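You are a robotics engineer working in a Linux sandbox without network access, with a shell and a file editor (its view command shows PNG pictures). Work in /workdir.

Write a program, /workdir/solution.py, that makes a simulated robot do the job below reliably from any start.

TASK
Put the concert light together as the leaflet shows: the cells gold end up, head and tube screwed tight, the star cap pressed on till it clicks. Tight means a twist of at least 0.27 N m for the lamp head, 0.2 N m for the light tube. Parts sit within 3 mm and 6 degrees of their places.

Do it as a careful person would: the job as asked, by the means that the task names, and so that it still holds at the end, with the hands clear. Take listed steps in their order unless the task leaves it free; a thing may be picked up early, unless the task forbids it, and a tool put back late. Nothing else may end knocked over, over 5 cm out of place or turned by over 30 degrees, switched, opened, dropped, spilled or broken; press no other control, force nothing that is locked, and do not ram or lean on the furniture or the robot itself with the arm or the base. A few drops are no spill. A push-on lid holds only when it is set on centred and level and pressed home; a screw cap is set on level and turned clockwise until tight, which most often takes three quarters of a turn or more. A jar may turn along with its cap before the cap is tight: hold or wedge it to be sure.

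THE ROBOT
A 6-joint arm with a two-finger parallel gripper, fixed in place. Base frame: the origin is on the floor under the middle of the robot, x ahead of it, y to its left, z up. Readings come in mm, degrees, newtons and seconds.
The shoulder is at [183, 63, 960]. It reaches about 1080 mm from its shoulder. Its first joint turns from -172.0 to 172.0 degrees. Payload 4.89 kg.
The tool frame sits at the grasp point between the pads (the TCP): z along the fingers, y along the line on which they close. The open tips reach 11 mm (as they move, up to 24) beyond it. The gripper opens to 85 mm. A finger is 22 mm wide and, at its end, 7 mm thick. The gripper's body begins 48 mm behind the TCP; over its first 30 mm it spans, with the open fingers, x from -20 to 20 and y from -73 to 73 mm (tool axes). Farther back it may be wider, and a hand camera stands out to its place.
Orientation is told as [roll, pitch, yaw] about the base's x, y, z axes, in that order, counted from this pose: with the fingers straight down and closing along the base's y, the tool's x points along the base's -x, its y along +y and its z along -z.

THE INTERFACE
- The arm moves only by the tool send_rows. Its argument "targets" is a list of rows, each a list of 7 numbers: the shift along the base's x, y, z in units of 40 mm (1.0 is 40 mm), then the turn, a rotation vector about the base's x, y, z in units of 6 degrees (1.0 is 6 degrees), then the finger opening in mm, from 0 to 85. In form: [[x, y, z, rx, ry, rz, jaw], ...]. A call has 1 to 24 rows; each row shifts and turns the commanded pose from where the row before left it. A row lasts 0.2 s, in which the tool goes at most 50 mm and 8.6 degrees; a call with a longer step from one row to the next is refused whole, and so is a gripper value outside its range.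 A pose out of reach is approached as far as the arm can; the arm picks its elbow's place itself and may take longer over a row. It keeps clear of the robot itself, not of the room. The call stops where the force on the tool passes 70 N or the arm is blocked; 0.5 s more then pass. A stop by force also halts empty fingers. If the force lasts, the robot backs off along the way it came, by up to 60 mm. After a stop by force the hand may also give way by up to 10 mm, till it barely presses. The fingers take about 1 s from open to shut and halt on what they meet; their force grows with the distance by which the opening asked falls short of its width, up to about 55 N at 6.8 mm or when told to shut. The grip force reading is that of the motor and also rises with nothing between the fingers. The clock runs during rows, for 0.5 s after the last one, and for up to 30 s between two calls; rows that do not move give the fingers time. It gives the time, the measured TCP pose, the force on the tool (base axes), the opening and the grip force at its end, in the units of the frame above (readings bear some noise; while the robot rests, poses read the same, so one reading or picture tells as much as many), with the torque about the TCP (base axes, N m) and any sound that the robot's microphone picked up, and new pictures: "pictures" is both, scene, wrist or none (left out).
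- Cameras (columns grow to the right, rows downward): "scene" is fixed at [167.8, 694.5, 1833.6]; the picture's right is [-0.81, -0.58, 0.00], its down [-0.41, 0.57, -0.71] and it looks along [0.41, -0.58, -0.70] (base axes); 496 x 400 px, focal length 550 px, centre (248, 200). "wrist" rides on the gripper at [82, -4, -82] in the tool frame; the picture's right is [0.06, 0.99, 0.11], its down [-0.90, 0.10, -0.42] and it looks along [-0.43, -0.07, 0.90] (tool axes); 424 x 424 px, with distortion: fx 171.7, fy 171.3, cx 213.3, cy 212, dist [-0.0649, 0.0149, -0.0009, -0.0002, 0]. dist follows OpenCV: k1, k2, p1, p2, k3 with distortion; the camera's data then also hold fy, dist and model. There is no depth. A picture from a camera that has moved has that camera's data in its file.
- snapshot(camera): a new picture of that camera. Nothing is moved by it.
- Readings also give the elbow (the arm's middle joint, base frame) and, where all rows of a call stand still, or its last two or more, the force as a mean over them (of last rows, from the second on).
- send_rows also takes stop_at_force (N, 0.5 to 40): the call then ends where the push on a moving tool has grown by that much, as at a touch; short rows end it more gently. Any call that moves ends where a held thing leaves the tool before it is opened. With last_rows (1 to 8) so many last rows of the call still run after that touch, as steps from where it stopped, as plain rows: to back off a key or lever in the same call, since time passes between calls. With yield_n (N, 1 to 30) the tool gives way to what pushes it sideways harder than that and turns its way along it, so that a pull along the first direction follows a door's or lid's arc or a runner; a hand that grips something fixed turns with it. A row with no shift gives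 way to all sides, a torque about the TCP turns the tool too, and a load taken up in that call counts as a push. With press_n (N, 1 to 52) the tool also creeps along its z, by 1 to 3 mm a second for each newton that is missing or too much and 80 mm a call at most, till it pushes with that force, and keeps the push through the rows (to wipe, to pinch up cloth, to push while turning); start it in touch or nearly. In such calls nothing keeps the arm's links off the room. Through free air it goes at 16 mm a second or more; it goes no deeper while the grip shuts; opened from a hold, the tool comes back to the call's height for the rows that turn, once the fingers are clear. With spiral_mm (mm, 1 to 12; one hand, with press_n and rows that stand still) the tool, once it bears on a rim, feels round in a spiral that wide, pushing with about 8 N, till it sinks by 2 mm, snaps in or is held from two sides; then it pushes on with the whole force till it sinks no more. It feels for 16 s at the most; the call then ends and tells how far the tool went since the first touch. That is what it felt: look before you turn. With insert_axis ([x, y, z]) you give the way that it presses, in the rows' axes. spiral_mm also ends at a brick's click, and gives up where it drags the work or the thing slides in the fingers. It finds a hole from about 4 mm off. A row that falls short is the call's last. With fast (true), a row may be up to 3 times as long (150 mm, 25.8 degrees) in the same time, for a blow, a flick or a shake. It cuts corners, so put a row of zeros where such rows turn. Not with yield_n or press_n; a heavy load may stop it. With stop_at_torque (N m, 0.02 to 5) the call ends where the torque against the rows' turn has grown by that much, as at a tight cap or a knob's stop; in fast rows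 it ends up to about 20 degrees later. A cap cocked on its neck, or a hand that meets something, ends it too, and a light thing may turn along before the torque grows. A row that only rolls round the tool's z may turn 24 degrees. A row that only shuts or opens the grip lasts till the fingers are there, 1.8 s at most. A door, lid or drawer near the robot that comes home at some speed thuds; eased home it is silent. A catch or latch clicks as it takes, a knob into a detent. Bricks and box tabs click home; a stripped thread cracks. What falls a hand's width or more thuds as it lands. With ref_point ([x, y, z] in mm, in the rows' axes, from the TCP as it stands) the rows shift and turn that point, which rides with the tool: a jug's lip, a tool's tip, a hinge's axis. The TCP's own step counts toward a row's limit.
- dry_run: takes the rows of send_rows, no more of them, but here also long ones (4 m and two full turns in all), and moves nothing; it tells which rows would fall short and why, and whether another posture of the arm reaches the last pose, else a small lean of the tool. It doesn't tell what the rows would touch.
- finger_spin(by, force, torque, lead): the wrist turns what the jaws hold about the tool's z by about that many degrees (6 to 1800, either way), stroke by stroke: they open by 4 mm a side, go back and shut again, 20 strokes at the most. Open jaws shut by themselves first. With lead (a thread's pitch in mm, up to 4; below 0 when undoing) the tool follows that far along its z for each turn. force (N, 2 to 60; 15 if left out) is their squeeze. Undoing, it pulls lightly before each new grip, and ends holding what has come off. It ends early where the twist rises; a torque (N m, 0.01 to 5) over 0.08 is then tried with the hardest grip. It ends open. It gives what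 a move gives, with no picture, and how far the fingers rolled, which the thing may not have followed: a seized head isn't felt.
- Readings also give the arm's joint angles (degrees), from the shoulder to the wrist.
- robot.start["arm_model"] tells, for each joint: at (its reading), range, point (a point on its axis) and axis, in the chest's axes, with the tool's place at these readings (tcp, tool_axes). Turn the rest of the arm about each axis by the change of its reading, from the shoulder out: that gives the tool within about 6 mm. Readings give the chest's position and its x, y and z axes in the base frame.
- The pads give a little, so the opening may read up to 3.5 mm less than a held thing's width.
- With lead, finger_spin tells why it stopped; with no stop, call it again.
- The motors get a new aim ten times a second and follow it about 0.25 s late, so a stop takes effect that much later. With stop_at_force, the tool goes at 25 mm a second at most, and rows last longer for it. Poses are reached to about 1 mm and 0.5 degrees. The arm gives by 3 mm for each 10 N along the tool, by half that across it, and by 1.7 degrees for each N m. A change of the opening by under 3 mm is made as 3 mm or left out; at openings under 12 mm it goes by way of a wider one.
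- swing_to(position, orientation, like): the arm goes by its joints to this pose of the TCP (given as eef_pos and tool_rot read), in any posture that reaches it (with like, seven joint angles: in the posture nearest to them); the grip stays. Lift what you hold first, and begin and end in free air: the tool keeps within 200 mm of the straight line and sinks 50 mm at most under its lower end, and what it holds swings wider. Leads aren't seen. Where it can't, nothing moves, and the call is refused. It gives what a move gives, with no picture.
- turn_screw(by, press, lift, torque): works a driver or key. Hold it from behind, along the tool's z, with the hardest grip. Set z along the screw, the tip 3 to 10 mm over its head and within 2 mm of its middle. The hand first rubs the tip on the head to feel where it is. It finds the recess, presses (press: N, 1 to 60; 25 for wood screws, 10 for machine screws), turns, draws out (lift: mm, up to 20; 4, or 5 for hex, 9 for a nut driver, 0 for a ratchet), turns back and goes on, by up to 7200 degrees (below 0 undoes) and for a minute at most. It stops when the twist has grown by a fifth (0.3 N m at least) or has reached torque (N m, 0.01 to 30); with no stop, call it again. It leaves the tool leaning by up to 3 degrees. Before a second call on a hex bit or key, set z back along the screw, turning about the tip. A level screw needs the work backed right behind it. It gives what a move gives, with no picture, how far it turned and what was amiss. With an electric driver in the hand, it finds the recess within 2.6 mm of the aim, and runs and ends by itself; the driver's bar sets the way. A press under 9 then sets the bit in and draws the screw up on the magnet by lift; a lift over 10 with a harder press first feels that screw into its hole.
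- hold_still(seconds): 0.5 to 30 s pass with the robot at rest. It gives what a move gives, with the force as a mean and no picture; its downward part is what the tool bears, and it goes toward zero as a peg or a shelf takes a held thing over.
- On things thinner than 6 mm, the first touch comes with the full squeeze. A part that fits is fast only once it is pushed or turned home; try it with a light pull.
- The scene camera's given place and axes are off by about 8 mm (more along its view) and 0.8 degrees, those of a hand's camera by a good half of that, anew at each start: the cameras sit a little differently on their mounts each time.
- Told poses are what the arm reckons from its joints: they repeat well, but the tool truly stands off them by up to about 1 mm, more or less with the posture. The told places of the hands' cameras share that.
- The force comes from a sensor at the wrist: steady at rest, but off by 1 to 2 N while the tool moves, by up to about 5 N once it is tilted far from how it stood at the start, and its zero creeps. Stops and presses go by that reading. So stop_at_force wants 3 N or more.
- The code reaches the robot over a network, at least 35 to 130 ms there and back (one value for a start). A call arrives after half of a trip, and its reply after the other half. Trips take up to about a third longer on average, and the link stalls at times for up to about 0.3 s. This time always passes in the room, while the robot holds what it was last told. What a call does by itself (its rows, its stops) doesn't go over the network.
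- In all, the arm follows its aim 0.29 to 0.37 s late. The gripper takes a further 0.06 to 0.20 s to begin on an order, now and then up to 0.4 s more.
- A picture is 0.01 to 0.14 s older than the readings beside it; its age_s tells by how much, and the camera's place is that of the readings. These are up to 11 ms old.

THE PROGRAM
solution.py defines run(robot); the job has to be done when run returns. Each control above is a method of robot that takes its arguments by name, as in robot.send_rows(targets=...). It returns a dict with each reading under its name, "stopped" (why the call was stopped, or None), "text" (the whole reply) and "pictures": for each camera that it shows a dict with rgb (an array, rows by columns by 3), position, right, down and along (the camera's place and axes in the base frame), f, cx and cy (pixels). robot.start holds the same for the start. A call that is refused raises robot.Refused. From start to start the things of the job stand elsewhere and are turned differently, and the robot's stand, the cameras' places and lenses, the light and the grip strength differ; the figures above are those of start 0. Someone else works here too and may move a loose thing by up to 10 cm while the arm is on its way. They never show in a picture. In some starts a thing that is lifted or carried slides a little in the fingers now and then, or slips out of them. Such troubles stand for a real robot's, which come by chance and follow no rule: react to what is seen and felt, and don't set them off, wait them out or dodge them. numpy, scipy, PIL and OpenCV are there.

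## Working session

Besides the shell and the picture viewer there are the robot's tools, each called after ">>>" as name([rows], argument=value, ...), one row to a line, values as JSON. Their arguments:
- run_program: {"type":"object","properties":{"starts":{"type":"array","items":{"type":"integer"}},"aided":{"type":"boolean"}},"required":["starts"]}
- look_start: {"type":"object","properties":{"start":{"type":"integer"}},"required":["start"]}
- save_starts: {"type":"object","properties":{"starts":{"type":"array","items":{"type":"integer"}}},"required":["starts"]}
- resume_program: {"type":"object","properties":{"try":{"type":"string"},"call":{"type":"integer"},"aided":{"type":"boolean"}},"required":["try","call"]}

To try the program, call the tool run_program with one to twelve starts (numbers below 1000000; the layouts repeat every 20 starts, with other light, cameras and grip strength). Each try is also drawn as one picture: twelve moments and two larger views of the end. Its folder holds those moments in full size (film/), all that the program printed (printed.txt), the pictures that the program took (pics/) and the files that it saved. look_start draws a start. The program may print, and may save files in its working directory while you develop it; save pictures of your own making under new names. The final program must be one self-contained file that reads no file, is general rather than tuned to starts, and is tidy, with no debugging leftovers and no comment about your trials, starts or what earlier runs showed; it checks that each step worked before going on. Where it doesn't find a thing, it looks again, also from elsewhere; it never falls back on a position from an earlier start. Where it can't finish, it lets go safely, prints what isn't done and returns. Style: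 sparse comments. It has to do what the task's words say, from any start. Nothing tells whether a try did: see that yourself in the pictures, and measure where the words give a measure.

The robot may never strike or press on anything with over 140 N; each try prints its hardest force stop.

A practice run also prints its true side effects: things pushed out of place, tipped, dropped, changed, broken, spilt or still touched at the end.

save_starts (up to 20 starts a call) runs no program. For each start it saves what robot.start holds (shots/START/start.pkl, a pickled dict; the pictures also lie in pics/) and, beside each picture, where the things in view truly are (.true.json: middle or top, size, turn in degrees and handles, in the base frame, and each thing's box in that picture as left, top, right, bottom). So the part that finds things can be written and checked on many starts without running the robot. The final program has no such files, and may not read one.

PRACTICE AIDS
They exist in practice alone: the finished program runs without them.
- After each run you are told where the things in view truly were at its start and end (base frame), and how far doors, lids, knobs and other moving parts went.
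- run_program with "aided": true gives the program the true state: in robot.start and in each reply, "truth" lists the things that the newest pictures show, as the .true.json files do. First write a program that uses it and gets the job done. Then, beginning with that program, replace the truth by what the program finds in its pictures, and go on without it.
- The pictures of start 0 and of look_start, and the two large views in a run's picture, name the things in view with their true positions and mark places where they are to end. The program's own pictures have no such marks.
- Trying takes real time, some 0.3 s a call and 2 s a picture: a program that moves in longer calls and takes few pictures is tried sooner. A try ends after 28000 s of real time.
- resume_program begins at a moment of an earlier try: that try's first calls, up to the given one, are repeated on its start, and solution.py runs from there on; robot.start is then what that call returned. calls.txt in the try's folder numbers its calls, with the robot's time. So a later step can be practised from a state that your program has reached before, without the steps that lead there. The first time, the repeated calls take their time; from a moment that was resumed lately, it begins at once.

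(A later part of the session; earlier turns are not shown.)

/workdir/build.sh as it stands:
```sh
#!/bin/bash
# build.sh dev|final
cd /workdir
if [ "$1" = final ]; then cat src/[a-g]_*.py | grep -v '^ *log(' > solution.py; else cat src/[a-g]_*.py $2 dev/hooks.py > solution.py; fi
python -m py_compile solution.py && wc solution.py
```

```bash
cd /workdir && cat src/d_part.py src/e_view.py
```

```text
# At scale 1, from the foot up: where each section ends, its radius and its colour.
SECTIONS = {"cell": [(32.7, 5.05, "green"), (43.0, 5.05, "gold")],
            "rod": [(95.0, 7.7, "purple")],
            "head": [(34.0, 18.85, "pink"), (44.0, 13.5, "grey")],
            "tube": [(16.2, 16.8, "grey"), (108.0, 16.8, "lilac")],
            "cap": [(6.2, 13.3, "pink"), (17.5, 16.7, "pink")],
            "grip": [(79.6, 16.5, "grey"), (90.0, 15.6, "black")]}
# The holes in a part's top: how many, how far off its axis, and their radius.
HOLES = {"grip": (3, 7.5, 5.35), "head": (1, 0.0, 8.2), "tube": (1, 0.0, 14.2)}


@dataclass
class Part:
    kind: str
    foot: np.ndarray
    axis: np.ndarray
    scale: float
    spin: float = 0.0
    sunk: float = 0.0

    @property
    def sections(self):
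        ends = [0.0] + [s[0] * self.scale for s in SECTIONS[self.kind]]
        clear = self.kind == "tube" and not self.lying
        return [(a, b, s[1] * self.scale, "clear" if clear else s[2]) for a, b, s in zip(ends, ends[1:], SECTIONS[self.kind])]

    @property
    def length(self):
        return self.sections[-1][1]

    @property
    def radius(self):
        return max(s[2] for s in self.sections)

    @property
    def top(self):
        return self.foot + self.axis * self.length

    @property
    def middle(self):
        return self.foot + self.axis * self.length / 2

    @property
    def lying(self):
        return abs(self.axis[2]) < 0.5

    @property
    def upright(self):
        return self.axis[2] > 0.5

    def around(self, angles):
        u = unit(np.cross(UP if self.lying else [0, 1, 0], self.axis))
        return heading(angles)[..., :2] @ [u, np.cross(self.axis, u)]

    def holes(self):
        count, off, _ = HOLES.get(self.kind, (0, 0, 0))
        return self.top + self.around(self.spin + 120.0 * np.arange(count)) * off * self.scale

    @cached_property
    def hull(self):
        ring = self.around(np.arange(0, 360, 20)) * self.radius
        return (np.linspace(self.foot, self.top, int(self.length / 7) + 2)[:, None] + ring).reshape(-1, 3)

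    def overlaps(self, other):
        own, others = (np.linspace(p.foot, p.top, 9)[2:-2, :2] for p in (self, other))
        return norm(own[:, None] - others, axis=2).min() < 0.7 * (self.radius + other.radius)

    def moved(self, shift):
        return replace(self, foot=self.foot + shift)

    def carried(self, R, p):
        return replace(self, foot=R @ self.foot + p, axis=R @ self.axis)

    def varied(self, change):
        """Shifted, tilted about its middle, spun and scaled."""
        axis, scale = turn(change[3:6]) @ self.axis, self.scale + change[7]
        foot = self.middle + change[:3] - axis * self.length / 2 * scale / self.scale
        return replace(self, foot=foot, axis=axis, scale=scale, spin=self.spin + change[6])

    def outline(self, eye):
        """Points on the rims and flanks as seen from there, and the way that the edge runs at each."""
        off = np.cross(self.axis, np.cross(eye - self.foot, self.axis))
        rims = [(centre, HOLES[self.kind][2] * self.scale) for centre in self.holes()]
        points, ways = [], []
        for a, b, radius, _ in self.sections:
            rims += [(self.foot + self.axis * h, radius) for h in (a, b)]
            near = min(0.9, radius / norm(off))
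            heights = np.linspace(a, b, int((b - a) / self.scale / 2.5 + 2.1))[1:-1, None]
            for side in (-1, 1):
                out = near * unit(off) + side * np.sqrt(1 - near ** 2) * np.cross(self.axis, unit(off))
                points.append(self.foot + radius * out + heights * self.axis)
                ways.append(self.axis + 0 * heights)
        for centre, radius in rims:
            out = self.around(np.linspace(0, 360, int(2 * radius / self.scale + 10.15), endpoint=False))
            points.append(centre + radius * out)
            ways.append(np.cross(self.axis, out))
        return np.concatenate(points), np.concatenate(ways)

    def covers(self, points, eye, margin):
        """For each section, which of the points it hides from the eye."""
        start, way = points - self.foot, unit(eye - points)
        height, climb = start @ self.axis, way @ self.axis + 1e-9
        start, way = start - np.outer(height, self.axis), way - np.outer(climb, self.axis)
        nearest = -(start * way).sum(1) / ((way * way).sum(1) + 1e-9)
        hidden = []
        for a, b, radius, _ in self.sections:
            low, high = np.sort([(max(a, self.sunk) - height) / climb, (b - height) / climb], axis=0)
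            t = np.clip(nearest, np.maximum(low, 0), high)
            hidden.append((b > self.sunk) & (high > 0.3) & (norm(start + t[:, None] * way, axis=1) < radius + margin))
        return np.array(hidden)

    def patches(self, eye):
        """Points across the part's picture and just round it, each with the section that shows there, or -1."""
        way = unit(self.middle - eye)
        across = unit(np.cross(way, self.axis))
        wide, long, step = self.radius + 6, self.radius + self.length / 2 + 6, np.sqrt(self.radius * self.length) / 8
        grid = np.mgrid[-wide:wide:step, -long:long:step].reshape(2, -1).T
        points = self.middle + grid @ [across, np.cross(way, across)]
        behind = eye + 3 * (points - eye)
        inside = self.covers(behind, eye, -0.8)
        farness = [abs((a + b) / 2 - (eye - self.foot) @ self.axis) for a, b, _, _ in self.sections]
        section = np.where(inside.any(0), np.where(inside.T, farness, np.inf).argmin(1), -1)
        gap = cKDTree(grid[section >= 0]).query(grid)[0]
        kept = (gap == 0) | (abs(gap - 3 - step) <= step / 2)
        return points[kept], section[kept]


# Edges of a wide open finger, its link and the palm, in tool axes.
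FINGER_EDGES = [((-10.9, 42.7, -23.5), (-10.9, 42.7, 4.5)), ((10.25, 43.5, 8.6), (10.25, 47.5, 8.95)),
                ((11.05, 49.2, -24.0), (11.05, 49.2, -6.0)), ((11.15, 43.95, -23.0), (11.15, 43.95, 6.0)),
                ((11.55, 44.7, -26.8), (11.55, 47.6, -26.8)), ((-5.9, 42.7, 11.2), (6.1, 42.4, 10.55)),
                ((10.7, 8.5, -48.6), (10.7, 14.0, -48.6)), ((17.35, 44.5, -49.4), (17.35, 39.1, -55.8))]
# Middle and spread of each colour, as logarithms: red to blue, green to both, brightness to that of the table.
TONES = {"blue": ((-0.37, 0.03, 0.0), (0.09, 0.05, 0.5)), "wood": ((0.56, 0.1, 0.05), (0.18, 0.12, 0.45)),
         "pink": ((0.27, -0.33, 0.1), (0.12, 0.08, 0.5)), "purple": ((-0.25, -0.4, 0.1), (0.12, 0.1, 0.4)),
         "lilac": ((-0.03, -0.05, 0.55), (0.05, 0.025, 0.25)), "grey": ((0.03, 0.02, 0.25), (0.08, 0.03, 0.4)),
         "black": ((-0.04, 0.0, -0.95), (0.14, 0.06, 0.35)), "green": ((0.3, 0.5, -0.6), (0.3, 0.13, 0.45)),
         "gold": ((1.35, 0.35, -0.25), (0.45, 0.16, 0.45))}


def sample(image, pixels, how=cv2.INTER_LINEAR):
    grid = pixels.reshape(-1, *pixels.shape[-2:]).astype(np.float32)
    return cv2.remap(image, grid, None, how).reshape(pixels.shape[:-1] + image.shape[2:])


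class View:
    """A picture of the hand's camera and the place from which it was taken."""

    def __init__(self, picture, arm, mount, grey):
        self.rgb = np.ascontiguousarray(picture["rgb"], np.uint8)
        self.K = np.array([[picture["f"], 0, picture["cx"]], [0, picture["fy"], picture["cy"]], [0, 0, 1]])
        self.dist = np.array(picture["dist"], float)
        self.told = np.array(picture["position"], float)
        self.told_frame = Rotation.from_matrix([picture[k] for k in ("right", "down", "along")]).as_matrix()
        self.p, self.R, self.opening, self.grey = arm.p, arm.R, arm.opening, grey
        self.remount(mount)

    def remount(self, mount):
        self.eye = self.told + mount[:3] @ self.told_frame
        self.frame = turn(mount[3:]).T @ self.told_frame
        self.free = np.ones(self.rgb.shape[:2], np.float32)
        for low, high in list(zip(*hand_boxes(self.opening)))[:6] + [((5, -73, -80), (38, 73, -46))]:
            self.blank(np.array(list(product(*zip(low, high)))) @ self.R.T + self.p)

    def blank(self, points):
        cv2.fillConvexPoly(self.free, cv2.convexHull(self.project(points).round().astype(np.int32)), 0)

    def project(self, points):
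        x, y, z = np.moveaxis((points - self.eye) @ self.frame.T, -1, 0)
        z = np.maximum(z, np.hypot(x, y) / 2.2 + 1e-6)
        x, y = x / z, y / z
        k1, k2, p1, p2, k3 = self.dist
        r = x * x + y * y
        k = 1 + r * (k1 + r * (k2 + r * k3)) + 2 * (p1 * y + p2 * x)
        return np.stack([x * k + p2 * r, y * k + p1 * r], -1) * self.K.diagonal()[:2] + self.K[:2, 2]

    def clear(self, pixels):
        return sample(self.free, pixels) > 0.99

    def edges(self, pixels, normals, reach):
        """The colour edges across a line of points: at which point, how far off it, how strong."""
        steps = np.arange(-reach - 1, reach + 1.01, 0.5)
        strip = sample(self.smooth, pixels[:, None] + steps[:, None] * normals[:, None], cv2.INTER_CUBIC)
        slope = norm(strip[:, 2:] - strip[:, :-2], axis=2)
        i, k = np.nonzero((slope[:, 1:-1] > slope[:, :-2]) & (slope[:, 1:-1] >= slope[:, 2:]))
        before, peak, after = slope[i, k], slope[i, k + 1], slope[i, k + 2]
        offset = steps[k + 2] + 0.25 * (after - before) / (2 * peak - before - after)
        contrast = (peak / (strip[i, k + 2].mean(1) + 40) / 0.13) ** 2
        return i, offset, contrast / (1 + contrast)

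    @cached_property
    def smooth(self):
        return cv2.GaussianBlur(self.rgb.astype(np.float32), (0, 0), 0.7)

    @cached_property
    def colours(self):
        """For each colour, how likely each pixel is to have it."""
        red, green, blue = np.moveaxis(np.log((self.smooth + 2) / self.grey), -1, 0)
        tone = np.stack([red - blue, green - (red + blue) / 2, np.log(self.smooth.mean(2) + 2)], -1)
        bluish = (tone[..., 0] < -0.18) & (tone[..., 1] > -0.18) & (tone[..., 2] > 3.6) & (self.free > 0)
        table = np.median(np.r_[tone[bluish], [[-0.37, 0.03, 4.5]] * 500], axis=0)
        middles = {name: np.add(middle, [0, 0, table[2]]) for name, (middle, _) in TONES.items()} | {"blue": table}
        odds = np.array([(1 + (((tone - middles[k]) / TONES[k][1]) ** 2).sum(2) / 8) ** -5.5 for k in TONES], np.float32)
        odds = dict(zip(TONES, odds / (odds.sum(0) + 1e-3)))
        # Seen through the standing tube, the table is only a little redder than round about.
        tint = (tone - table) @ [0.5, -1, 0] * 400 + 128
        tint -= cv2.medianBlur(np.where(odds["blue"] > 0.9, tint, 128).clip(0, 255).astype(np.uint8), 91)
        clear = np.float32(np.clip(tint / 24 - 0.5, 0, 1) * (odds["blue"] + odds["grey"] + odds["lilac"]))
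        return odds | {"clear": 0.8 * clear, "lilac": (clear + odds["lilac"]) / 2}


def calibrate(views):
    """Finds how the camera truly sits on the hand, and how it shows grey, by the open fingers."""
    view = copy(views[0])
    view.remount(np.zeros(6))
    view.smooth = np.mean([v.smooth for v in views], axis=0)
    ends = np.concatenate([np.multiply(FINGER_EDGES, [1, side, 1]) for side in (1, -1)]) @ view.R.T + view.p
    edges = [np.linspace(a, b, int(norm(b - a)) + 2) for a, b in ends]
    points, ahead = np.concatenate([e[:-1] for e in edges]), np.concatenate([e[1:] for e in edges])
    slope = cv2.GaussianBlur(np.hypot(*np.gradient(np.log(view.smooth.mean(2) + 20))), (0, 0), 1.0)
    shifts = np.mgrid[-14:15, -14:15, -22:23:2].reshape(3, -1).T
    best = sample(slope, view.project(points[::2] - (shifts @ view.frame)[:, None])).sum(1).argmax()
    mount = np.r_[shifts[best], 0.0, 0.0, 0.0]

    def lines(view, change):
        view.remount(mount + change)
        return view.project(points), view.project(ahead)

    for reach in (3, 1.5):
        mount = mount + snap([view], lines, lambda *_: np.ones(len(points), bool), np.diag([3, 3, 3, 0.5, 0.5, 0.5]), reach)[0]
    strips = np.linspace([[11, 46.5, -23], [11, -46.5, -23]], [[11, 46.5, 4], [11, -46.5, 4]], 20) @ view.R.T + view.p
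    return mount, np.median(sample(view.smooth, view.project(strips)), axis=0).mean(0)


def snap(views, lines, shown, freedom, reach):
    """Fits drawn lines to the edges in pictures. Gives the change and the share of the lines that lies on an edge.

    lines(view, change) gives pixels and their neighbours along the lines; each row of freedom is a likely change.
    """
    x = np.zeros(len(freedom))
    for widths in (np.geomspace(reach / 2, 0.6, 12), [0.8, 0.6, 0.5, 0.5, 0.5]):
        slopes, found, count = [], [], 0
        for view in views:
            pixels, ahead = lines(view, x @ freedom)
            seen = shown(view, x @ freedom)
            normals = unit(ahead - pixels)[:, ::-1] * [1, -1]
            if seen.any():
                i, offset, strength = view.edges(pixels[seen], normals[seen], 2 * widths[0] + 0.5)
                found.append((i + count, offset, strength))
                slopes.append([((lines(view, x @ freedom + row / 20)[0] - pixels) * normals).sum(1)[seen] * 20 for row in freedom])
                count += seen.sum()
        if count < 20:
            return x @ freedom, 0.0
        i, offset, strength = (np.concatenate(c) for c in zip(*found))
        J, step = np.hstack(slopes).T[i], 0 * x
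        for width in widths:
            weight = strength * np.exp(-0.5 * ((offset - J @ step) / width) ** 2)
            weight /= np.bincount(i, weight)[i] + 0.25
            step = np.linalg.solve((J.T * weight) @ J + np.eye(len(x)), J.T @ (weight * offset) - x)
        x = x + step
    return x @ freedom, weight.sum() / count


def fit(part, views, freedom, reach=6, others=()):
    def lines(view, change):
        points, ways = part.varied(change).outline(view.eye)
        return view.project(points), view.project(points + 0.2 * ways)

    def shown(view, change):
        now = part.varied(change)
        points = now.outline(view.eye)[0]
        hidden = now.covers(points, view.eye, -0.15).any(0) | ((points - now.foot) @ now.axis < now.sunk - 0.01)
        for other in others:
            hidden |= other.covers(points, view.eye, 0.8).any(0)
        return ~hidden & view.clear(view.project(points))

    for reach in (reach, 2):
        change, support = snap(views, lines, shown, freedom, reach)
        part = part.varied(change)
    return part, support


def loose(across=0.0, up=0.0, tilt=0.0, swing=0.0, spin=0.0, scale=0.0):
    rows = np.diag([across, across, up, tilt, tilt, swing, spin, scale])
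    return rows[rows.any(1)]


def likeness(part, views, shifts=np.zeros((1, 3)), others=()):
    """How well the pictures' colours agree with the part, at each shift of it."""
    total, count = 0.0, 1e-9
    for view in views:
        points, section = part.patches(view.eye)
        pixels = view.project(points + shifts[:, None])
        seen = view.clear(pixels)
        for other in others:
            seen &= ~other.covers(points, view.eye, 0.8).any(0)
        for k, (_, _, _, colour) in enumerate(part.sections):
            own = np.mean(section[section >= 0] == k) * (colour != "grey")
            total += (sample(view.colours[colour], pixels) * seen) @ ((section == k) - 0.7 * own * (section < 0))
        count += (0.95 * seen + 0.05) @ (section >= 0)
    return total / count
```

```bash
cd /workdir && cat src/f_sight.py
```

```text
ORDER = ["cell 1", "cell 2", "cell 3", "head", "rod", "tube", "cap"]
LOOKOUTS = [(440, -480), (460, -190), (480, 100), (730, 100), (730, -170), (680, -440)]
PLAN = np.moveaxis(np.mgrid[120:1300:3, -930:720:3, 0:1], 0, -1)[:, :, 0].astype(float)
# At scale 1: how high a part stands in its holder, and how deep.
HOLDERS = {"cell": (4.0, 18.0), "rod": (4.0, 18.0), "grip": (4.0, 36.0)}


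def glow(views, colours, points):
    """How likely each picture shows one of the colours at the points, and whether it shows them at all."""
    pixels = [view.project(points) for view in views]
    seen = np.array([view.clear(at) for view, at in zip(views, pixels)])
    return seen * [sample(sum(view.colours[c] for c in colours), at) for view, at in zip(views, pixels)], seen


def sharpness(views, points):
    """How well the edges of the table's colour fall together in all pictures, as they do at its height."""
    blue, seen = glow(views, ["blue"], points)
    slopes = np.nan_to_num(np.gradient(np.where(seen, blue, np.nan), axis=(1, 2)))
    count = np.maximum(seen.sum(0), 2)
    return (slopes.sum(1) ** 2 - (slopes ** 2).sum(1)).sum(0) / count / (count - 1)


def largest(mask):
    labels = cv2.connectedComponents(cv2.morphologyEx(mask.astype(np.uint8), cv2.MORPH_OPEN, np.ones((15, 15))))[1]
    return labels == 1 + np.bincount(labels.ravel(), minlength=2)[1:].argmax()


class Sight:
    """Finds the things in the pictures of the hand's camera."""

    def __init__(self, arm, room):
        self.arm, self.room = arm, room
        self.mount, self.grey, self.scale = np.zeros(6), None, 1.0
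        self.bare = None
        self.wood = np.zeros(PLAN.shape[:2], bool)
        self.tower, self.surveys = [], 0

    def look(self):
        self.arm.send([np.zeros(6)])
        return View(self.arm.robot.snapshot(camera="wrist")["pictures"]["wrist"], self.arm, self.mount, self.grey)

    def look_from(self, q):
        self.room.travel(q, 85)
        return self.look()

    def circle(self, point, height):
        """Three pictures from round about, in which the camera's errors cancel."""
        arm = self.arm
        spot = np.r_[point[:2], height + 50]
        while (arm.posture(pose(spot + UP * 60, 0)) or (0, 0))[1] < 15 and norm(spot[:2]) > 600:
            spot = spot - 10 * heading(bearing(spot))
        square = arm.square(spot)
        poses = [pose(spot, square + angle) for angle in np.copysign(120, arm.q[5] - square) * np.array([1, 0, -1])]
        rise = self.room.lowest(np.linspace(poses[0], poses[2], 13), 85, 16)
        return [self.look_from(shifted(q, UP * rise)) for q in poses]

    def touch(self, point, doubt):
        """The height of the surface near a point, by a light touch with the shut fingertips."""
        arm, q = self.arm, pose(point + UP * (reach_of_tips(0) + doubt), self.arm.square(point))
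        self.room.travel(shifted(q, UP * 3.5 * doubt), 0)
        arm.move(q, step=10, stop_at_force=6)
        if not arm.lower(2 * doubt):
            raise Setback("nothing was felt where the pictures show a surface")
        height = arm.p[2] - reach_of_tips(0)
        log('touch', point, height)
        arm.lift(5 * doubt)
        return height

    def find_table(self, views):
        """Finds the table's height, roughly by the pictures and then by a light touch far from all things."""
        arm, room = self.arm, self.room
        room.table = max(arm.chest[2] - np.arange(100, 350, 8), key=lambda z: sharpness(views, PLAN[::4, ::4] + UP * z).sum())
        self.chart_table(views)
        blue, seen = glow(views, ["blue"], PLAN + UP * room.table)
        empty = cv2.medianBlur(np.uint8(self.bare & (blue.sum(0) > 0.6 * seen.sum(0))), 3)
        gaps = 3 * cv2.distanceTransform(empty, cv2.DIST_L2, 5)
        detours = cKDTree(LOOKOUTS).query(PLAN[..., :2])[0]
        spot = PLAN.reshape(-1, 3)[np.argmax(np.minimum(gaps, 200) - detours / 4 - np.maximum(detours, 130))]
        room.table = self.touch(spot + UP * room.table, 28)
        self.chart_table(views)

    def chart_table(self, views):
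        """Notes where the leaflet stands, and where else on the table parts may be."""
        plan = PLAN + UP * self.room.table
        blue = glow(views, ["blue"], plan)[0].max(0) > 0.5
        top = cv2.fillConvexPoly(np.zeros(blue.shape, np.uint8), cv2.convexHull(cv2.findNonZero(largest(blue) * np.uint8(1))), 1)
        leaflet = largest(cv2.erode(top, np.ones((11, 11))) > blue)
        rim = (cv2.dilate(leaflet * np.uint8(1), np.ones((9, 9))) > 0) & (sharpness(views, plan) > 0.03)
        points, middle = plan[rim], plan[leaflet].mean(0)
        normals = heading(np.arange(0.0, 360.0))
        depths = (middle - points) @ normals.T
        votes = np.array([np.convolve(np.histogram(d, 300, (0, 600))[0], [1, 2, 2, 2, 1], "same") for d in depths.T])
        angle, depth = np.unravel_index(votes.argmax(), votes.shape)
        foot, back = points[abs(depths[:, angle] - 2 * depth - 1) < 6], normals[angle]
        along = np.cross(UP, back)
        left, right = np.percentile((foot - foot.mean(0)) @ along, [0, 100])
        centre, width = foot.mean(0) + along * (left + right) / 2, right - left
        side, slope = np.mgrid[-0.5:0.5:45j, 0:2:61j].reshape(2, -1, 1)
        self.room.fixtures["leaflet"] = centre + width * (side * along + 0.473 * slope * back + 0.651 * (1 - abs(1 - slope)) * UP)
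        inner = cv2.erode(top, np.ones((15, 15)), borderValue=0) * (norm(PLAN, axis=2) < 1150)
        self.bare = (inner > leaflet) & (((plan - centre) @ back < 0) | (abs((plan - centre) @ along) > width / 2))

    def postures(self, kind):
        """The ways in which a part may rest: lists of parts with their middles over the origin, and where they may be."""
        rack = cv2.blur(np.float32(self.wood), (11, 11))
        lift, sunk = np.multiply(HOLDERS.get(kind, (0, 0)), self.scale)
        part = Part(kind, UP * self.room.table, UP, self.scale)
        if kind in HOLDERS:
            yield [replace(part.moved(UP * lift), sunk=sunk)], (rack > 0.2) | (kind == "grip")
        if kind in ("head", "cap"):
            yield [replace(part, foot=part.top, axis=-UP)], rack < 0.5
        for floor, where in [(0, rack < 0.5), (lift + sunk, rack > 0.2)][:(kind != "grip") * (1 + (kind in HOLDERS))]:
            middle = part.foot + UP * (floor + part.radius)
            yield [part.moved(UP * floor)], where
            yield [replace(part, foot=middle - axis * part.length / 2, axis=axis) for axis in heading(np.arange(0.0, 360, 12))], where

    def guesses(self, kind, views, area):
        """Parts laid over the blotches of their most telling colour."""
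        shifts = np.mgrid[-2:3, -2:3, 0:1].reshape(3, -1).T * (2.0 if kind in ("cell", "rod") else 4.0)
        for models, where in self.postures(kind):
            first = models[0]
            a, b, _, colour = first.sections[0 if kind == "head" or kind == "cell" and first.lying else -1]
            mark = (max(a, first.sunk) + b) / 2
            odds, seen = glow(views, [colour], PLAN + UP * (first.foot + mark * first.axis))
            share = odds.sum(0) / (seen.sum(0) + 0.5) * (area & where)
            count, labels = cv2.connectedComponents(np.uint8(share > 0.3))
            blob = ndimage.gaussian_filter(share, first.radius / 6) - ndimage.gaussian_filter(share, first.radius / 2)
            peaks = ndimage.maximum(blob, labels, np.arange(count))[1:]
            for label in 1 + np.argsort(-peaks)[:6 if kind in ("cell", "tube") else 3]:
                centre = PLAN[labels == label].mean(0)
                parts = [replace(m, foot=centre + m.foot * UP - mark * m.axis * (1 - UP)) for m in models]
                scores = np.array([likeness(part, views, shifts) for part in parts])
                i, k = np.unravel_index(scores.argmax(), scores.shape)
                if scores[i, k] > 0.2:
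                    part = parts[i].moved(shifts[k])
                    yield from [part] + [replace(part, foot=part.top, axis=-part.axis)] * int(part.lying and kind != "rod")

    def spot(self, names, views, area):
        """Looks for parts of one kind in an area of the table, and notes those that are there."""
        parts, found = self.room.parts, []
        for name in names:
            parts.pop(name, None)
        for view in views:
            view.blank(self.room.fixtures["leaflet"])
        others = list(parts.values())
        for guess in self.guesses(names[0].split()[0], views, area):
            part, support = fit(guess, views, loose(across=3, up=1.5, swing=5 * guess.lying), 4, others)
            rise = (part.foot - guess.foot)[2]
            score = likeness(part, views, others=others)[0] + support - min(0.45, (rise / 7.5) ** 4)
            found.append((score + 0.08 * (part.upright and part.kind != "tube"), part.moved(-UP * rise * (abs(rise) < 4))))
        log('   spot', names, [(round(s, 2), p.middle.round(1), p.axis.round(2)) for s, p in sorted(found, key=lambda f: -f[0])[:len(names) + 1]])
        names = list(names)
        for score, part in sorted(found, key=lambda f: -f[0]):
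            if names and score > 0.65 and not any(part.overlaps(other) for other in parts.values()):
                parts[names.pop(0)] = part

    def chart_wood(self, views, area):
        """Notes where the rack and the grip's block are."""
        plan = PLAN + UP * (self.room.table + 22 * self.scale)
        odds, seen = glow(views, ["wood", "gold"], plan)
        self.wood[area] = (odds.sum(0) > 0.6 * seen.sum(0))[area]
        ring = self.room.parts["grip"].foot + heading(np.arange(0, 360, 10)) * 50 * self.scale
        self.room.fixtures["wood"] = np.r_[plan[::2, ::2][self.wood[::2, ::2]], ring + UP * 10, ring + UP * 28]

    def survey(self):
        """Looks over the whole table, from other places each time, for all parts whose place isn't known."""
        room, views = self.room, []
        height = room.table + 250 if self.surveys % 2 else self.arm.chest[2] + 170
        for place in LOOKOUTS:
            q = pose(np.r_[place, height] + 50 * bool(self.surveys) * heading(100.0 * self.surveys), 0)
            views.append(self.look_from(shifted(q, UP * room.lowest([q], 85, 30))))
        self.surveys += 1
        if not self.tower:
            self.take_bearings(views)
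        self.chart_wood(views, self.bare)
        rack = PLAN[self.wood & ~self.near(room.parts["grip"].foot, 70)]
        if len(rack) and any(name.split()[0] in HOLDERS for name in set(ORDER) - set(room.parts)):
            middle = np.median(rack, axis=0)
            self.spot_missing(("rod", "cell"), self.circle(middle, room.table + 90), self.near(middle, 110))
        self.spot_missing(("head", "tube", "cap", "rod", "cell"), views, self.bare)

    def spot_missing(self, kinds, views, area):
        for kind in kinds:
            names = [name for name in ORDER if name.startswith(kind) and name not in self.room.parts]
            if names:
                self.spot(names, views, area)

    def near(self, point, radius):
        return self.bare & (norm((PLAN - point)[..., :2], axis=2) < radius)

    def take_bearings(self, views):
        """Finds the camera's mount, the table, the grip and the size of the parts."""
        self.mount, self.grey = calibrate(views)
        for view in views:
            view.grey = self.grey
            view.remount(self.mount)
        self.find_table(views)
        for measured in (False, True):
            self.spot(["grip"], views, self.bare)
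            grip = self.room.parts.get("grip")
            if not grip:
                raise Setback("the grip was not found")
            if not measured:
                self.scale = (self.touch(grip.top, 16) - self.room.table) / (HOLDERS["grip"][0] + grip.length / grip.scale)
            log('grip', err(self, grip))
        log('bearings', self.mount, 'scale', round(self.scale, 3), 'table', round(self.room.table, 1))
        self.tower = ["grip"]

    def find(self, name):
        """Measures a loose part from close by. If it isn't where it was, looks round about, then over the whole table."""
        parts = self.room.parts
        for _ in range(5):
            if name not in parts:
                self.survey()
            last = parts.get(name)
            if last:
                views = self.circle(last.middle, last.hull[:, 2].max())
                self.chart_wood(views, self.near(last.middle, 130))
                self.spot([name], views, self.near(last.middle, 14 + (last.length / 2 if last.lying else last.radius)))
                if name not in parts:
                    self.spot([name], views, self.near(last.middle, 130))
                if name in parts and norm((parts[name].middle - last.middle)[:2]) < 14:
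                    log('found', name, err(self, parts[name]))
                    return parts[name]
        raise Setback(f"the {name} was not found")

    def still_there(self, part):
        view = self.look()
        now, support = fit(part, [view], loose(across=3, swing=3 * part.lying), 8)
        log('   still', (now.middle - part.middle) @ view.R, round(support, 2), likeness(part, [view]))
        return norm((now.middle - part.middle) @ view.R / [9, 3.5, 9]) < 1 and support + likeness(now, [view])[0] > 0.5

    def in_hand(self, held):
        """The held part as it now sits in the tool's axes, for it may have slid down."""
        view = self.look()
        part, freedom, fits = held.carried(view.R, view.p), loose(across=0.1, up=3), []
        for drop in (0, 4, 8, 12):
            now, support = fit(part.moved(-UP * drop), [view], freedom, 4)
            fits.append((support + likeness(now, [view])[0] / 2 - abs(now.foot - part.foot)[2] / 150, now))
        score, now = max(fits, key=lambda f: f[0])
        log('   in hand', held.kind, now.foot - part.foot, round(score, 2), err(self, part))
        drop = (part.foot - now.foot)[2]
        return held.moved(-UP * drop @ view.R) if drop > 2.3 else held

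    def inspect(self, expected):
        """Measures the parts of the tower that are given by name; those that aren't seen come back as None.

        Heights are known better by touch than by sight, so they are kept unless they are far off.
        """
        parts = {name: self.room.parts[name] for name in self.tower} | expected
        views, seen = self.circle(parts["grip"].top, max(p.top[2] for p in parts.values())), {}
        for name, part in expected.items():
            others = [other for key, other in parts.items() if key != name and other.top[2] > part.top[2] - 3]
            spins = (0, 30, 60, 90) if len(parts) == 1 else (0,)
            freedom = loose(across=2, up=2, tilt=0.3, spin=5 * (name == "grip"))
            now, support = max((fit(replace(part, spin=part.spin + spin), views, freedom, 5, others) for spin in spins), key=lambda f: f[1])
            colour = likeness(now, views, others=others)[0]
            log('   inspect', name, now.top - part.top, 'spin', round(now.spin - part.spin), round(support, 2), round(colour, 2), err(self, now))
            rise = (now.top - part.top)[2]
            seen[name] = now.moved(-UP * rise * (abs(rise) < 6)) if support > 0.3 and (colour > 0.3 or name == "tube") else None
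        return seen
```

```bash
cd /workdir && cat src/g_job.py
```

```text
# At scale 1: how far above a part's foot the fingertips go, when it stands and when it lies.
TIPS = {"cell": (27.0, 30.0), "head": (9.0, 12.0), "rod": (70.0, 60.0), "tube": (76.0, 66.0), "cap": (7.5, 9.0)}
# What a part goes onto, and at scale 1 how deep: when it is let go, and in the end.
SEATS = {"cell": ("grip", 11.0, 31.4), "head": ("grip", 8.0, 12.0), "rod": ("head", 10.0, 10.3),
         "tube": ("head", 6.0, 10.0), "cap": ("tube", 5.0, 6.2)}
# The twist to be felt, in N m: at least, with a margin for the sensor's noise, and if the grip holds still for it.
TWISTS = {"head": (0.36, 0.55), "tube": (0.29, 0.42)}


class Hand:
    """Takes parts up and sets them down."""

    def __init__(self, arm, room, sight):
        self.arm, self.room, self.sight = arm, room, sight
        self.held, self.tried = None, []

    def grasp(self, part, tips, yaw, pitch=0.0, roll=0.0):
        """The pose that has the shut fingertips at that point, rolled round the part's axis."""
        spin, R = turn(part.axis * roll), axes(pose(tips, yaw, pitch))
        point = part.foot + spin @ (tips - reach_of_tips(2 * part.radius) * R[:, 2] - part.foot)
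        return pose_of(point, spin @ R, self.arm.square(point))

    def top_grasps(self, part, pitch=0.0):
        """Grasps from all round of a part that stands on either end."""
        sin, low = heading(pitch)[1], min(part.foot, part.top, key=lambda end: end[2])
        height = TIPS[part.kind][0] * part.scale if part.upright and abs(pitch) < 30 else max(1, part.length - 25)
        for offset in range(-150, 151, 30 if pitch else 15):
            yaw = self.arm.square(low) + offset
            tips = low + UP * (height + 11 * abs(sin)) - 8 * sin * heading(yaw)
            yield self.grasp(part, tips, yaw, pitch), pitch, abs(offset) / 40 + abs(pitch) / 5

    def side_grasps(self, part):
        """Grasps for moving a part: the pose, the pitch at which it is then set down, and a cost."""
        if part.lying:
            for pitch, side, roll, share in product((45, 35, 55, -38, 15), (1, -1), (0, 10, -10, 22, -22), (0, 0.5, 0.85)):
                (cos, sin, _), tilt = heading(abs(pitch)), 90 * np.sign(pitch) * (side * abs(pitch) > 30)
                corner = 1 + 11 * sin + (part.radius + 12) * heading(abs(roll))[1]
                along = TIPS[part.kind][1] * part.scale if tilt else part.length / 2
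                along += side * share * max(0, part.length - along - 11)
                tips = part.foot + part.axis * along + UP * max(corner - part.radius, -9 * cos)
                if corner - 11 * sin < part.radius - 2.5:
                    cost = abs(roll) / 8 + 4 * share + (abs(pitch - 45) / 10 if tilt else 30 + abs(pitch) / 10)
                    yield self.grasp(part, tips, bearing(part.axis * pitch * side), pitch, roll), pitch - tilt, cost
        else:
            for pitch in (-12, -22, 20, -36, 35, 53):
                tilt = 90 * np.sign(pitch) * (not part.upright and abs(pitch) > 30)
                for q, _, cost in self.top_grasps(part, pitch):
                    yield q, pitch - tilt, cost + 30 * (not tilt)

    def best(self, name, grasps):
        width, options = 2 * self.room.parts[name].radius, []
        for (q, pitch, cost), spare in product(grasps, (20, 10)):
            gap = self.room.clearance(q, width + spare, [name])
            if gap > 2.5:
                gap = min(gap, *(self.room.clearance(shifted(q, UP * z), width + spare, [name]) for z in (30, 60)))
            if gap > 2.5:
                tries = sum(norm(q - old) < 12 for old in self.tried)
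                options.append((min(gap, 14) + spare / 3 - cost - 10 * tries, q, width + spare, pitch))
        return [option[1:] for option in sorted(options, key=lambda o: -o[0])]

    def free_place(self, name, held, pitch):
        """A pose that sets the held part down on the table with room all round."""
        room, here = self.room, self.room.parts[name].middle if name in self.room.parts else self.arm.p
        spots = PLAN[::10, ::10][cv2.erode(np.uint8(self.sight.bare), np.ones((51, 51)))[::10, ::10] > 0]
        gaps = cKDTree(room.cloud([name])[:, :2]).query(spots[:, :2])[0]
        costs = norm(spots - here * (1 - UP), axis=1) / 5 - np.minimum(gaps, 130) + np.maximum(abs(norm(spots, axis=1) - 600), 110)
        for spot, offset in product(spots[np.argsort(costs)[:12]], (0, 45, -45, 90, -90, 135, -135)):
            q = pose(spot, self.arm.square(spot) + offset, pitch)
            laid = held.carried(axes(q), 0)
            q[:3] = np.r_[(spot - laid.middle)[:2], room.table - laid.hull[:, 2].min()]
            if min(room.clearance(shifted(q, UP * z), 2 * held.radius + 30, [name]) for z in (0, 60)) > 2.5:
                return q
        return None

    def ready(self, name):
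        """Finds a part, and stands it upright in a free place unless it can be taken from straight above."""
        for _ in range(5):
            part = self.sight.find(name)
            options = self.best(name, self.top_grasps(part)) if part.upright else []
            if options:
                return options[0][:2]
            for q, jaw, pitch in self.best(name, self.side_grasps(part)):
                place = self.free_place(name, part.moved(-q[:3]).carried(axes(q).T, 0), pitch)
                if place is not None:
                    log('rearrange', name, q, jaw, pitch, place)
                    self.pick(name, q, jaw)
                    self.set_down(name, place)
                    break
            else:
                break
        raise Setback(f"there is no room to grasp the {name}")

    def pick(self, name, q, jaw):
        arm, part = self.arm, self.room.parts[name]
        above = part.hull[:, 2].max() + 34 - q[2]
        self.tried.append(q)
        self.room.travel(shifted(q, UP * above), jaw)
        if not self.sight.still_there(part):
            raise Setback(f"the {name} has moved")
        if arm.move(q, step=5, stop_at_force=6) or norm(arm.p - q[:3]) > 5:
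            raise Setback(f"the fingers did not get down to the {name}")
        arm.settle(q, 0.5)
        if not self.sight.still_there(part):
            raise Setback(f"the {name} has moved")
        arm.grip(2 * part.radius - 7)
        held = self.room.parts.pop(name).moved(-arm.p).carried(arm.R.T, 0)
        self.held = Part(part.kind, held.foot * [1, 0, 1], unit(held.axis * [1, 0, 1]), part.scale)
        log('   gripped', name, arm.opening, 'of', round(2 * part.radius, 1), held.foot, held.axis)
        if not self.holding():
            raise Setback(f"the fingers missed the {name}")
        if arm.lift(30, step=8) or not self.holding():
            raise Setback(f"the {name} could not be lifted ({arm.stopped})")

    def holding(self):
        return self.held is not None and abs(self.arm.opening - 2 * self.held.radius) < 4

    def recheck(self):
        self.held = self.sight.in_hand(self.held)
        if not self.holding():
            raise Setback(f"the {self.held.kind} slipped out of the fingers")

    def set_down(self, name, q):
        arm = self.arm
        self.room.travel(shifted(q, UP * 22), load=self.held.hull)
        zero = arm.feel(1)[0]
        for _ in range(4):
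            arm.lower(arm.p[2] - q[2] + 8, force=4)
            if arm.force[2] - zero[2] > 2 or arm.p[2] < q[2] + 1:
                break
        log('   set down', arm.p[2] - q[2], arm.force - zero, arm.stopped)
        arm.ease(zero)
        part = self.held.carried(arm.R, arm.p)
        self.room.parts[name] = replace(part, axis=unit(part.axis * (1 - UP if part.lying else UP)))
        self.release(30)
        arm.move(shifted(arm.q, -60 * arm.R[:, 2]), step=15)

    def release(self, spare):
        self.arm.grip(2 * self.held.radius + spare)
        self.held = None

    def standing(self, foot, yaw):
        """The pose in which the held part stands upright with its foot at that point."""
        q = pose(foot, yaw, np.degrees(np.arctan2(self.held.axis[0], -self.held.axis[2])))
        return shifted(q, -axes(q) @ self.held.foot)

    def insert(self, mouth, depth):
        """Lowers the held part into its seat. Where it meets the rim, it lifts and tries the likeliest other spot."""
        arm, room, tower = self.arm, self.room, self.sight.tower
        over = max(room.parts[name].top[2] for name in tower) - mouth[2]
        square = arm.square(mouth)
        yaw = max(square + np.arange(-90, 91, 15), key=lambda y: min(
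            20, room.clearance(self.standing(mouth - UP * depth, y), 2 * self.held.radius + 16, tower)) - abs(y - square) / 30)
        room.travel(self.standing(mouth + UP * (over + 20), yaw), load=self.held.hull)
        self.recheck()
        if over > 5:
            arm.move(self.standing(mouth + UP * (over + 4), yaw), step=5, stop_at_force=6)
            arm.settle(self.standing(mouth + UP * (over + 4), yaw), 0.6)
        arm.move(self.standing(mouth + UP * 3, yaw), step=5, stop_at_force=6)
        spots = np.mgrid[-3:3.1:0.2, -3:3.1:0.2].reshape(2, -1).T
        belief, rim = (1 + (norm(spots, axis=1) / 0.8) ** 2) ** -2.0, 0.0
        for attempt in range(24):
            if attempt % 4 == 0:
                self.recheck()
            arm.settle(self.standing(mouth + [*spots[belief.argmax()], 3], yaw))
            offset, start = self.held.carried(arm.R, arm.p).foot - mouth, arm.p[2]
            zero = arm.feel()
            arm.lower(offset[2] + depth + 3 * (self.held.kind != "cell"))
            sunk = start - arm.p[2] - offset[2]
            log('   sunk', self.held.kind, round(sunk, 1), 'of', round(depth, 1), 'off', offset[:2])
            if sunk > rim + 0.55 * depth:
                return
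            rim = np.clip(sunk + 0.5, -2, rim)
            arm.send([np.r_[-UP * 2, 0, 0, 0]] * 2)
            force, torque = arm.feel() - zero
            if force[2] < 3:
                arm.lower(depth)
                if start - arm.p[2] - offset[2] > 0.8 * depth:
                    return
            else:
                contact = np.cross(UP, 1000 * torque + np.cross(arm.p - mouth, force))[:2] / force[2]
                log('     felt', force, contact)
                belief *= 1.1 + np.tanh(unit(spots - offset[:2]) @ contact / 8)
            belief *= 1 - 0.95 * np.exp(-(norm(spots - offset[:2], axis=1) / 0.6) ** 4)
            arm.lift(start - arm.p[2])
        raise Setback(f"the {self.held.kind} did not go into its seat")

    def withdraw(self, name):
        """Gets clear after a setback; a part that is still held is first stood on the table."""
        arm = self.arm
        if self.holding():
            arm.lift(max(40, self.room.lowest([arm.q], arm.opening, 10, self.held.hull)), step=8)
            held = self.held.carried(arm.R, arm.p)
            pitch = np.degrees(np.arctan2(self.held.axis[0], -self.held.axis[2]))
            place = self.free_place(name, self.held, wrap(pitch, 0, 90) if not held.upright else pitch)
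            if place is not None:
                return self.set_down(name, place)
        elif self.held:
            lost = self.held.carried(arm.R, arm.p)
            self.room.parts[name] = lost.moved(UP * (self.room.table - lost.hull[:, 2].min()))
        self.held = None
        arm.grip(arm.opening + 12)
        arm.lift(50, step=10)


class Thread:
    """Screws a part onto the tower. The grip is loose in its block, so it is pressed or wedged there meanwhile."""

    def __init__(self, arm, room, part):
        self.arm, self.room, self.part = arm, room, part
        self.press = 22

    def regrip(self, offset):
        arm, part = self.arm, self.part
        yaw = arm.square(part.foot) + offset
        q = pose(part.foot + UP * (TIPS[part.kind][0] * part.scale + 3 + reach_of_tips(2 * part.radius)), yaw)
        arm.grip(2 * part.radius + 16)
        if norm((arm.p - q[:3])[:2]) < 6 and abs(arm.p[2] - q[2]) < 30:
            arm.roll(arm.q[5] - yaw)
        else:
            self.room.travel(pose(part.top + UP * 42, yaw))
            if arm.move(q, step=5, stop_at_force=6):
                raise Setback(f"the fingers met something by the {part.kind}")
        arm.settle(q, 0.5)
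        zero = arm.feel(2)
        arm.grip(0)
        if abs(arm.opening - 2 * part.radius) > 4:
            raise Setback(f"the fingers missed the {part.kind}")
        return zero

    def stroke(self):
        """One sweep of the wrist. Tells whether the part ran down freely all through it."""
        arm, zero = self.arm, self.regrip(150)
        arm.press(self.press)
        height = arm.p[2]
        arm.roll(300, 15, press_n=self.press)
        twist, sunk = (zero[1] - arm.torque) @ arm.R[:, 2], height - arm.p[2]
        log('   stroke', self.part.kind, 300, round(sunk, 1), 'tw', round(twist, 2), rel(arm, self.part.kind))
        if sunk > 4:
            self.press = max(12, self.press - 5)
        arm.ease(zero[0])
        return twist < 0.11 and abs(sunk) > 0.45

    def wrench(self, aim):
        """Leans the tower, harder as long as it turns along, and twists the part step by step. Tells the twist reached."""
        arm, zero = self.arm, self.regrip(70)
        home, pivot, axis = arm.p, np.r_[self.part.foot[:2], self.room.table + 18], heading(arm.q[5] + 150)
        moment, twists = 1.3, [0.0, 0.0]
        log('   wedge', self.part.kind, self.press)
        while len(twists) < 17 and twists[-2] < aim and twists[-1] < 1.4 * aim:
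            press = self.press if arm.p[2] > home[2] - 5 else 8
            for _ in range(14):
                felt = np.cross(arm.p - pivot, zero[0] - arm.force) / 1000 + zero[1] - arm.torque
                if felt @ axis > moment or norm(arm.q[3:5]) > 10:
                    break
                arm.send([np.r_[0, 0, 0, axis * 0.8], np.zeros(6)], ref_point=list(pivot - arm.p), press_n=press)
            arm.roll(5, 2.5, press_n=press)
            twist = (zero[1] - arm.torque) @ arm.R[:, 2]
            log('     twist', 5, round(twist, 2), 'lean', round(norm(arm.q[3:5]), 1), rel(arm, self.part.kind), round(moment, 2), round(arm.p[2] - home[2], 1))
            moment = min(2.0, moment + 0.1 * (0.15 < twist < 0.8 * aim))
            twists = sorted([*twists, twist])
        arm.move(pose(home, arm.q[5]), step=4)
        arm.ease(zero[0])
        return max(twists[-2], twists[-1] / 1.4)

    def screw(self):
        (least, aim), reached = TWISTS[self.part.kind], 0.0
        for count in range(6):
            if not self.stroke() and count > 1:
                break
        for count in range(5):
            reached = max(reached, self.wrench(aim))
            if reached >= (aim if count < 2 else least):
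                self.arm.grip(2 * self.part.radius + 20)
                return self.arm.lift(50)
            if reached < least:
                self.stroke()
        raise Setback(f"the {self.part.kind} did not come tight")


class Job:
    def __init__(self, robot):
        self.arm = Arm(robot)
        self.room = Room(self.arm)
        self.sight = Sight(self.arm, self.room)
        self.hand = Hand(self.arm, self.room, self.sight)

    def seated(self, name):
        """The part as it sits in the end."""
        kind = name.split()[0]
        base = self.room.parts[SEATS[kind][0]]
        mouth = base.holes()[ORDER.index(name)] if kind == "cell" else base.top
        depth = SEATS[kind][2] * base.scale
        return Part(kind, mouth - base.axis * depth, base.axis, base.scale, sunk=depth * (kind not in TWISTS)), mouth

    def push(self, top, force, proud):
        """Presses on a point with the shut fingertips, and tells how much higher it stays."""
        arm = self.arm
        q = pose(top + UP * reach_of_tips(0), arm.q[5])
        arm.move(shifted(arm.q, UP * max(0, q[2] + proud + 8 - arm.p[2])), step=10)
        self.room.travel(shifted(q, UP * (proud + 8)))
        arm.grip(0)
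        arm.settle(shifted(q, UP * (proud + 8)), 0.7)
        arm.lower(proud + 14)
        log('   touch at', round(arm.p[2] - q[2], 1))
        for _ in range(4):
            height = arm.p[2]
            if height < q[2] - 4:
                break
            arm.press(force, 8)
            if arm.p[2] < q[2] + 2 and force < 50 or arm.p[2] > height - 0.5 and force > 50:
                break
            force = min(52, force + 20)
        height = arm.p[2] - q[2]
        log('   pressed to', round(height, 1), arm.force)
        arm.lift(40)
        return height

    def place(self, name):
        part, mouth = self.seated(name)
        self.hand.insert(mouth, SEATS[part.kind][1] * part.scale)
        self.hand.release(6 if part.kind == "cell" else 16)
        self.sight.tower.append(name)
        self.room.parts[name] = part
        log('   placed', name, rel(self.arm, name) if name in TWISTS else '')

    def fasten(self, part):
        if part.kind in TWISTS:
            Thread(self.arm, self.room, part).screw()
        elif part.kind == "cap":
            self.push(part.top, 52, 6)
            if self.arm.clicks == self.clicks:
                raise Setback("the cap did not click")
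        elif abs(self.push(part.top, 12, 22 if part.kind == "cell" else 6)) > 3:
            raise Setback(f"the {part.kind} is not down in its seat")

    def confirm(self, name):
        """Looks whether a part is on the tower, and tells whether it is down in its place."""
        base, parts, tower = SEATS[name.split()[0]][0], self.room.parts, self.sight.tower
        part = self.seated(name)[0]
        seen = self.sight.inspect({name: part} | ({base: parts[base]} if part.kind == "cell" else {}))
        parts.update({key: now for key, now in seen.items() if now})
        if name in tower and not seen[name]:
            tower.remove(name)
            del parts[name]
        elif name not in tower and seen[name]:
            tower.append(name)
        return bool(seen[name]) and abs(seen[name].top[2] - part.top[2]) < 3

    def prepare(self, name, again):
        if again or not self.sight.tower:
            self.sight.survey()
        self.hand.ready(name)
        grip = self.sight.inspect({"grip": self.room.parts["grip"]})["grip"]
        if not grip:
            raise Setback("the grip was not seen from close by")
        self.room.parts["grip"] = grip

    def mount(self, name, again):
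        if again:
            self.confirm(name)
        else:
            self.clicks = self.arm.clicks
        if name not in self.sight.tower:
            self.hand.pick(name, *self.hand.ready(name))
            self.place(name)
        self.fasten(self.seated(name)[0])
        if not self.confirm(name):
            raise Setback(f"the {name} does not sit in its place")

    def attempt(self, step, name):
        for k in range(5):
            try:
                if k:
                    self.hand.withdraw(name)
                step(name, k > 0)
                log('DONE', step.__name__, name)
                return True
            except (Setback, self.arm.robot.Refused) as trouble:
                log('SETBACK', trouble)
                print(f"Setback: {trouble}.")
        return False


def run(robot):
    job = Job(robot)
    left = list(ORDER)
    if job.attempt(job.prepare, "tube"):
        while left and job.attempt(job.mount, left[0]):
            left.pop(0)
    if left:
        job.attempt(lambda name, again: again or job.hand.withdraw(name), left[0])
        print("Not done:", ", ".join(left))
    else:
        print("The concert light is put together.")
```

```bash
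cd /workdir && cp -r src src_099 && ./build.sh final && python -m pyflakes solution.py 2>&1 | head; grep -n "log(" solution.py | grep -v "np.log(" | head; grep -n "truth\|open(" solution.py
```

```text
 1197  7352 59355 solution.py
python3.13: No module named pyflakes
```

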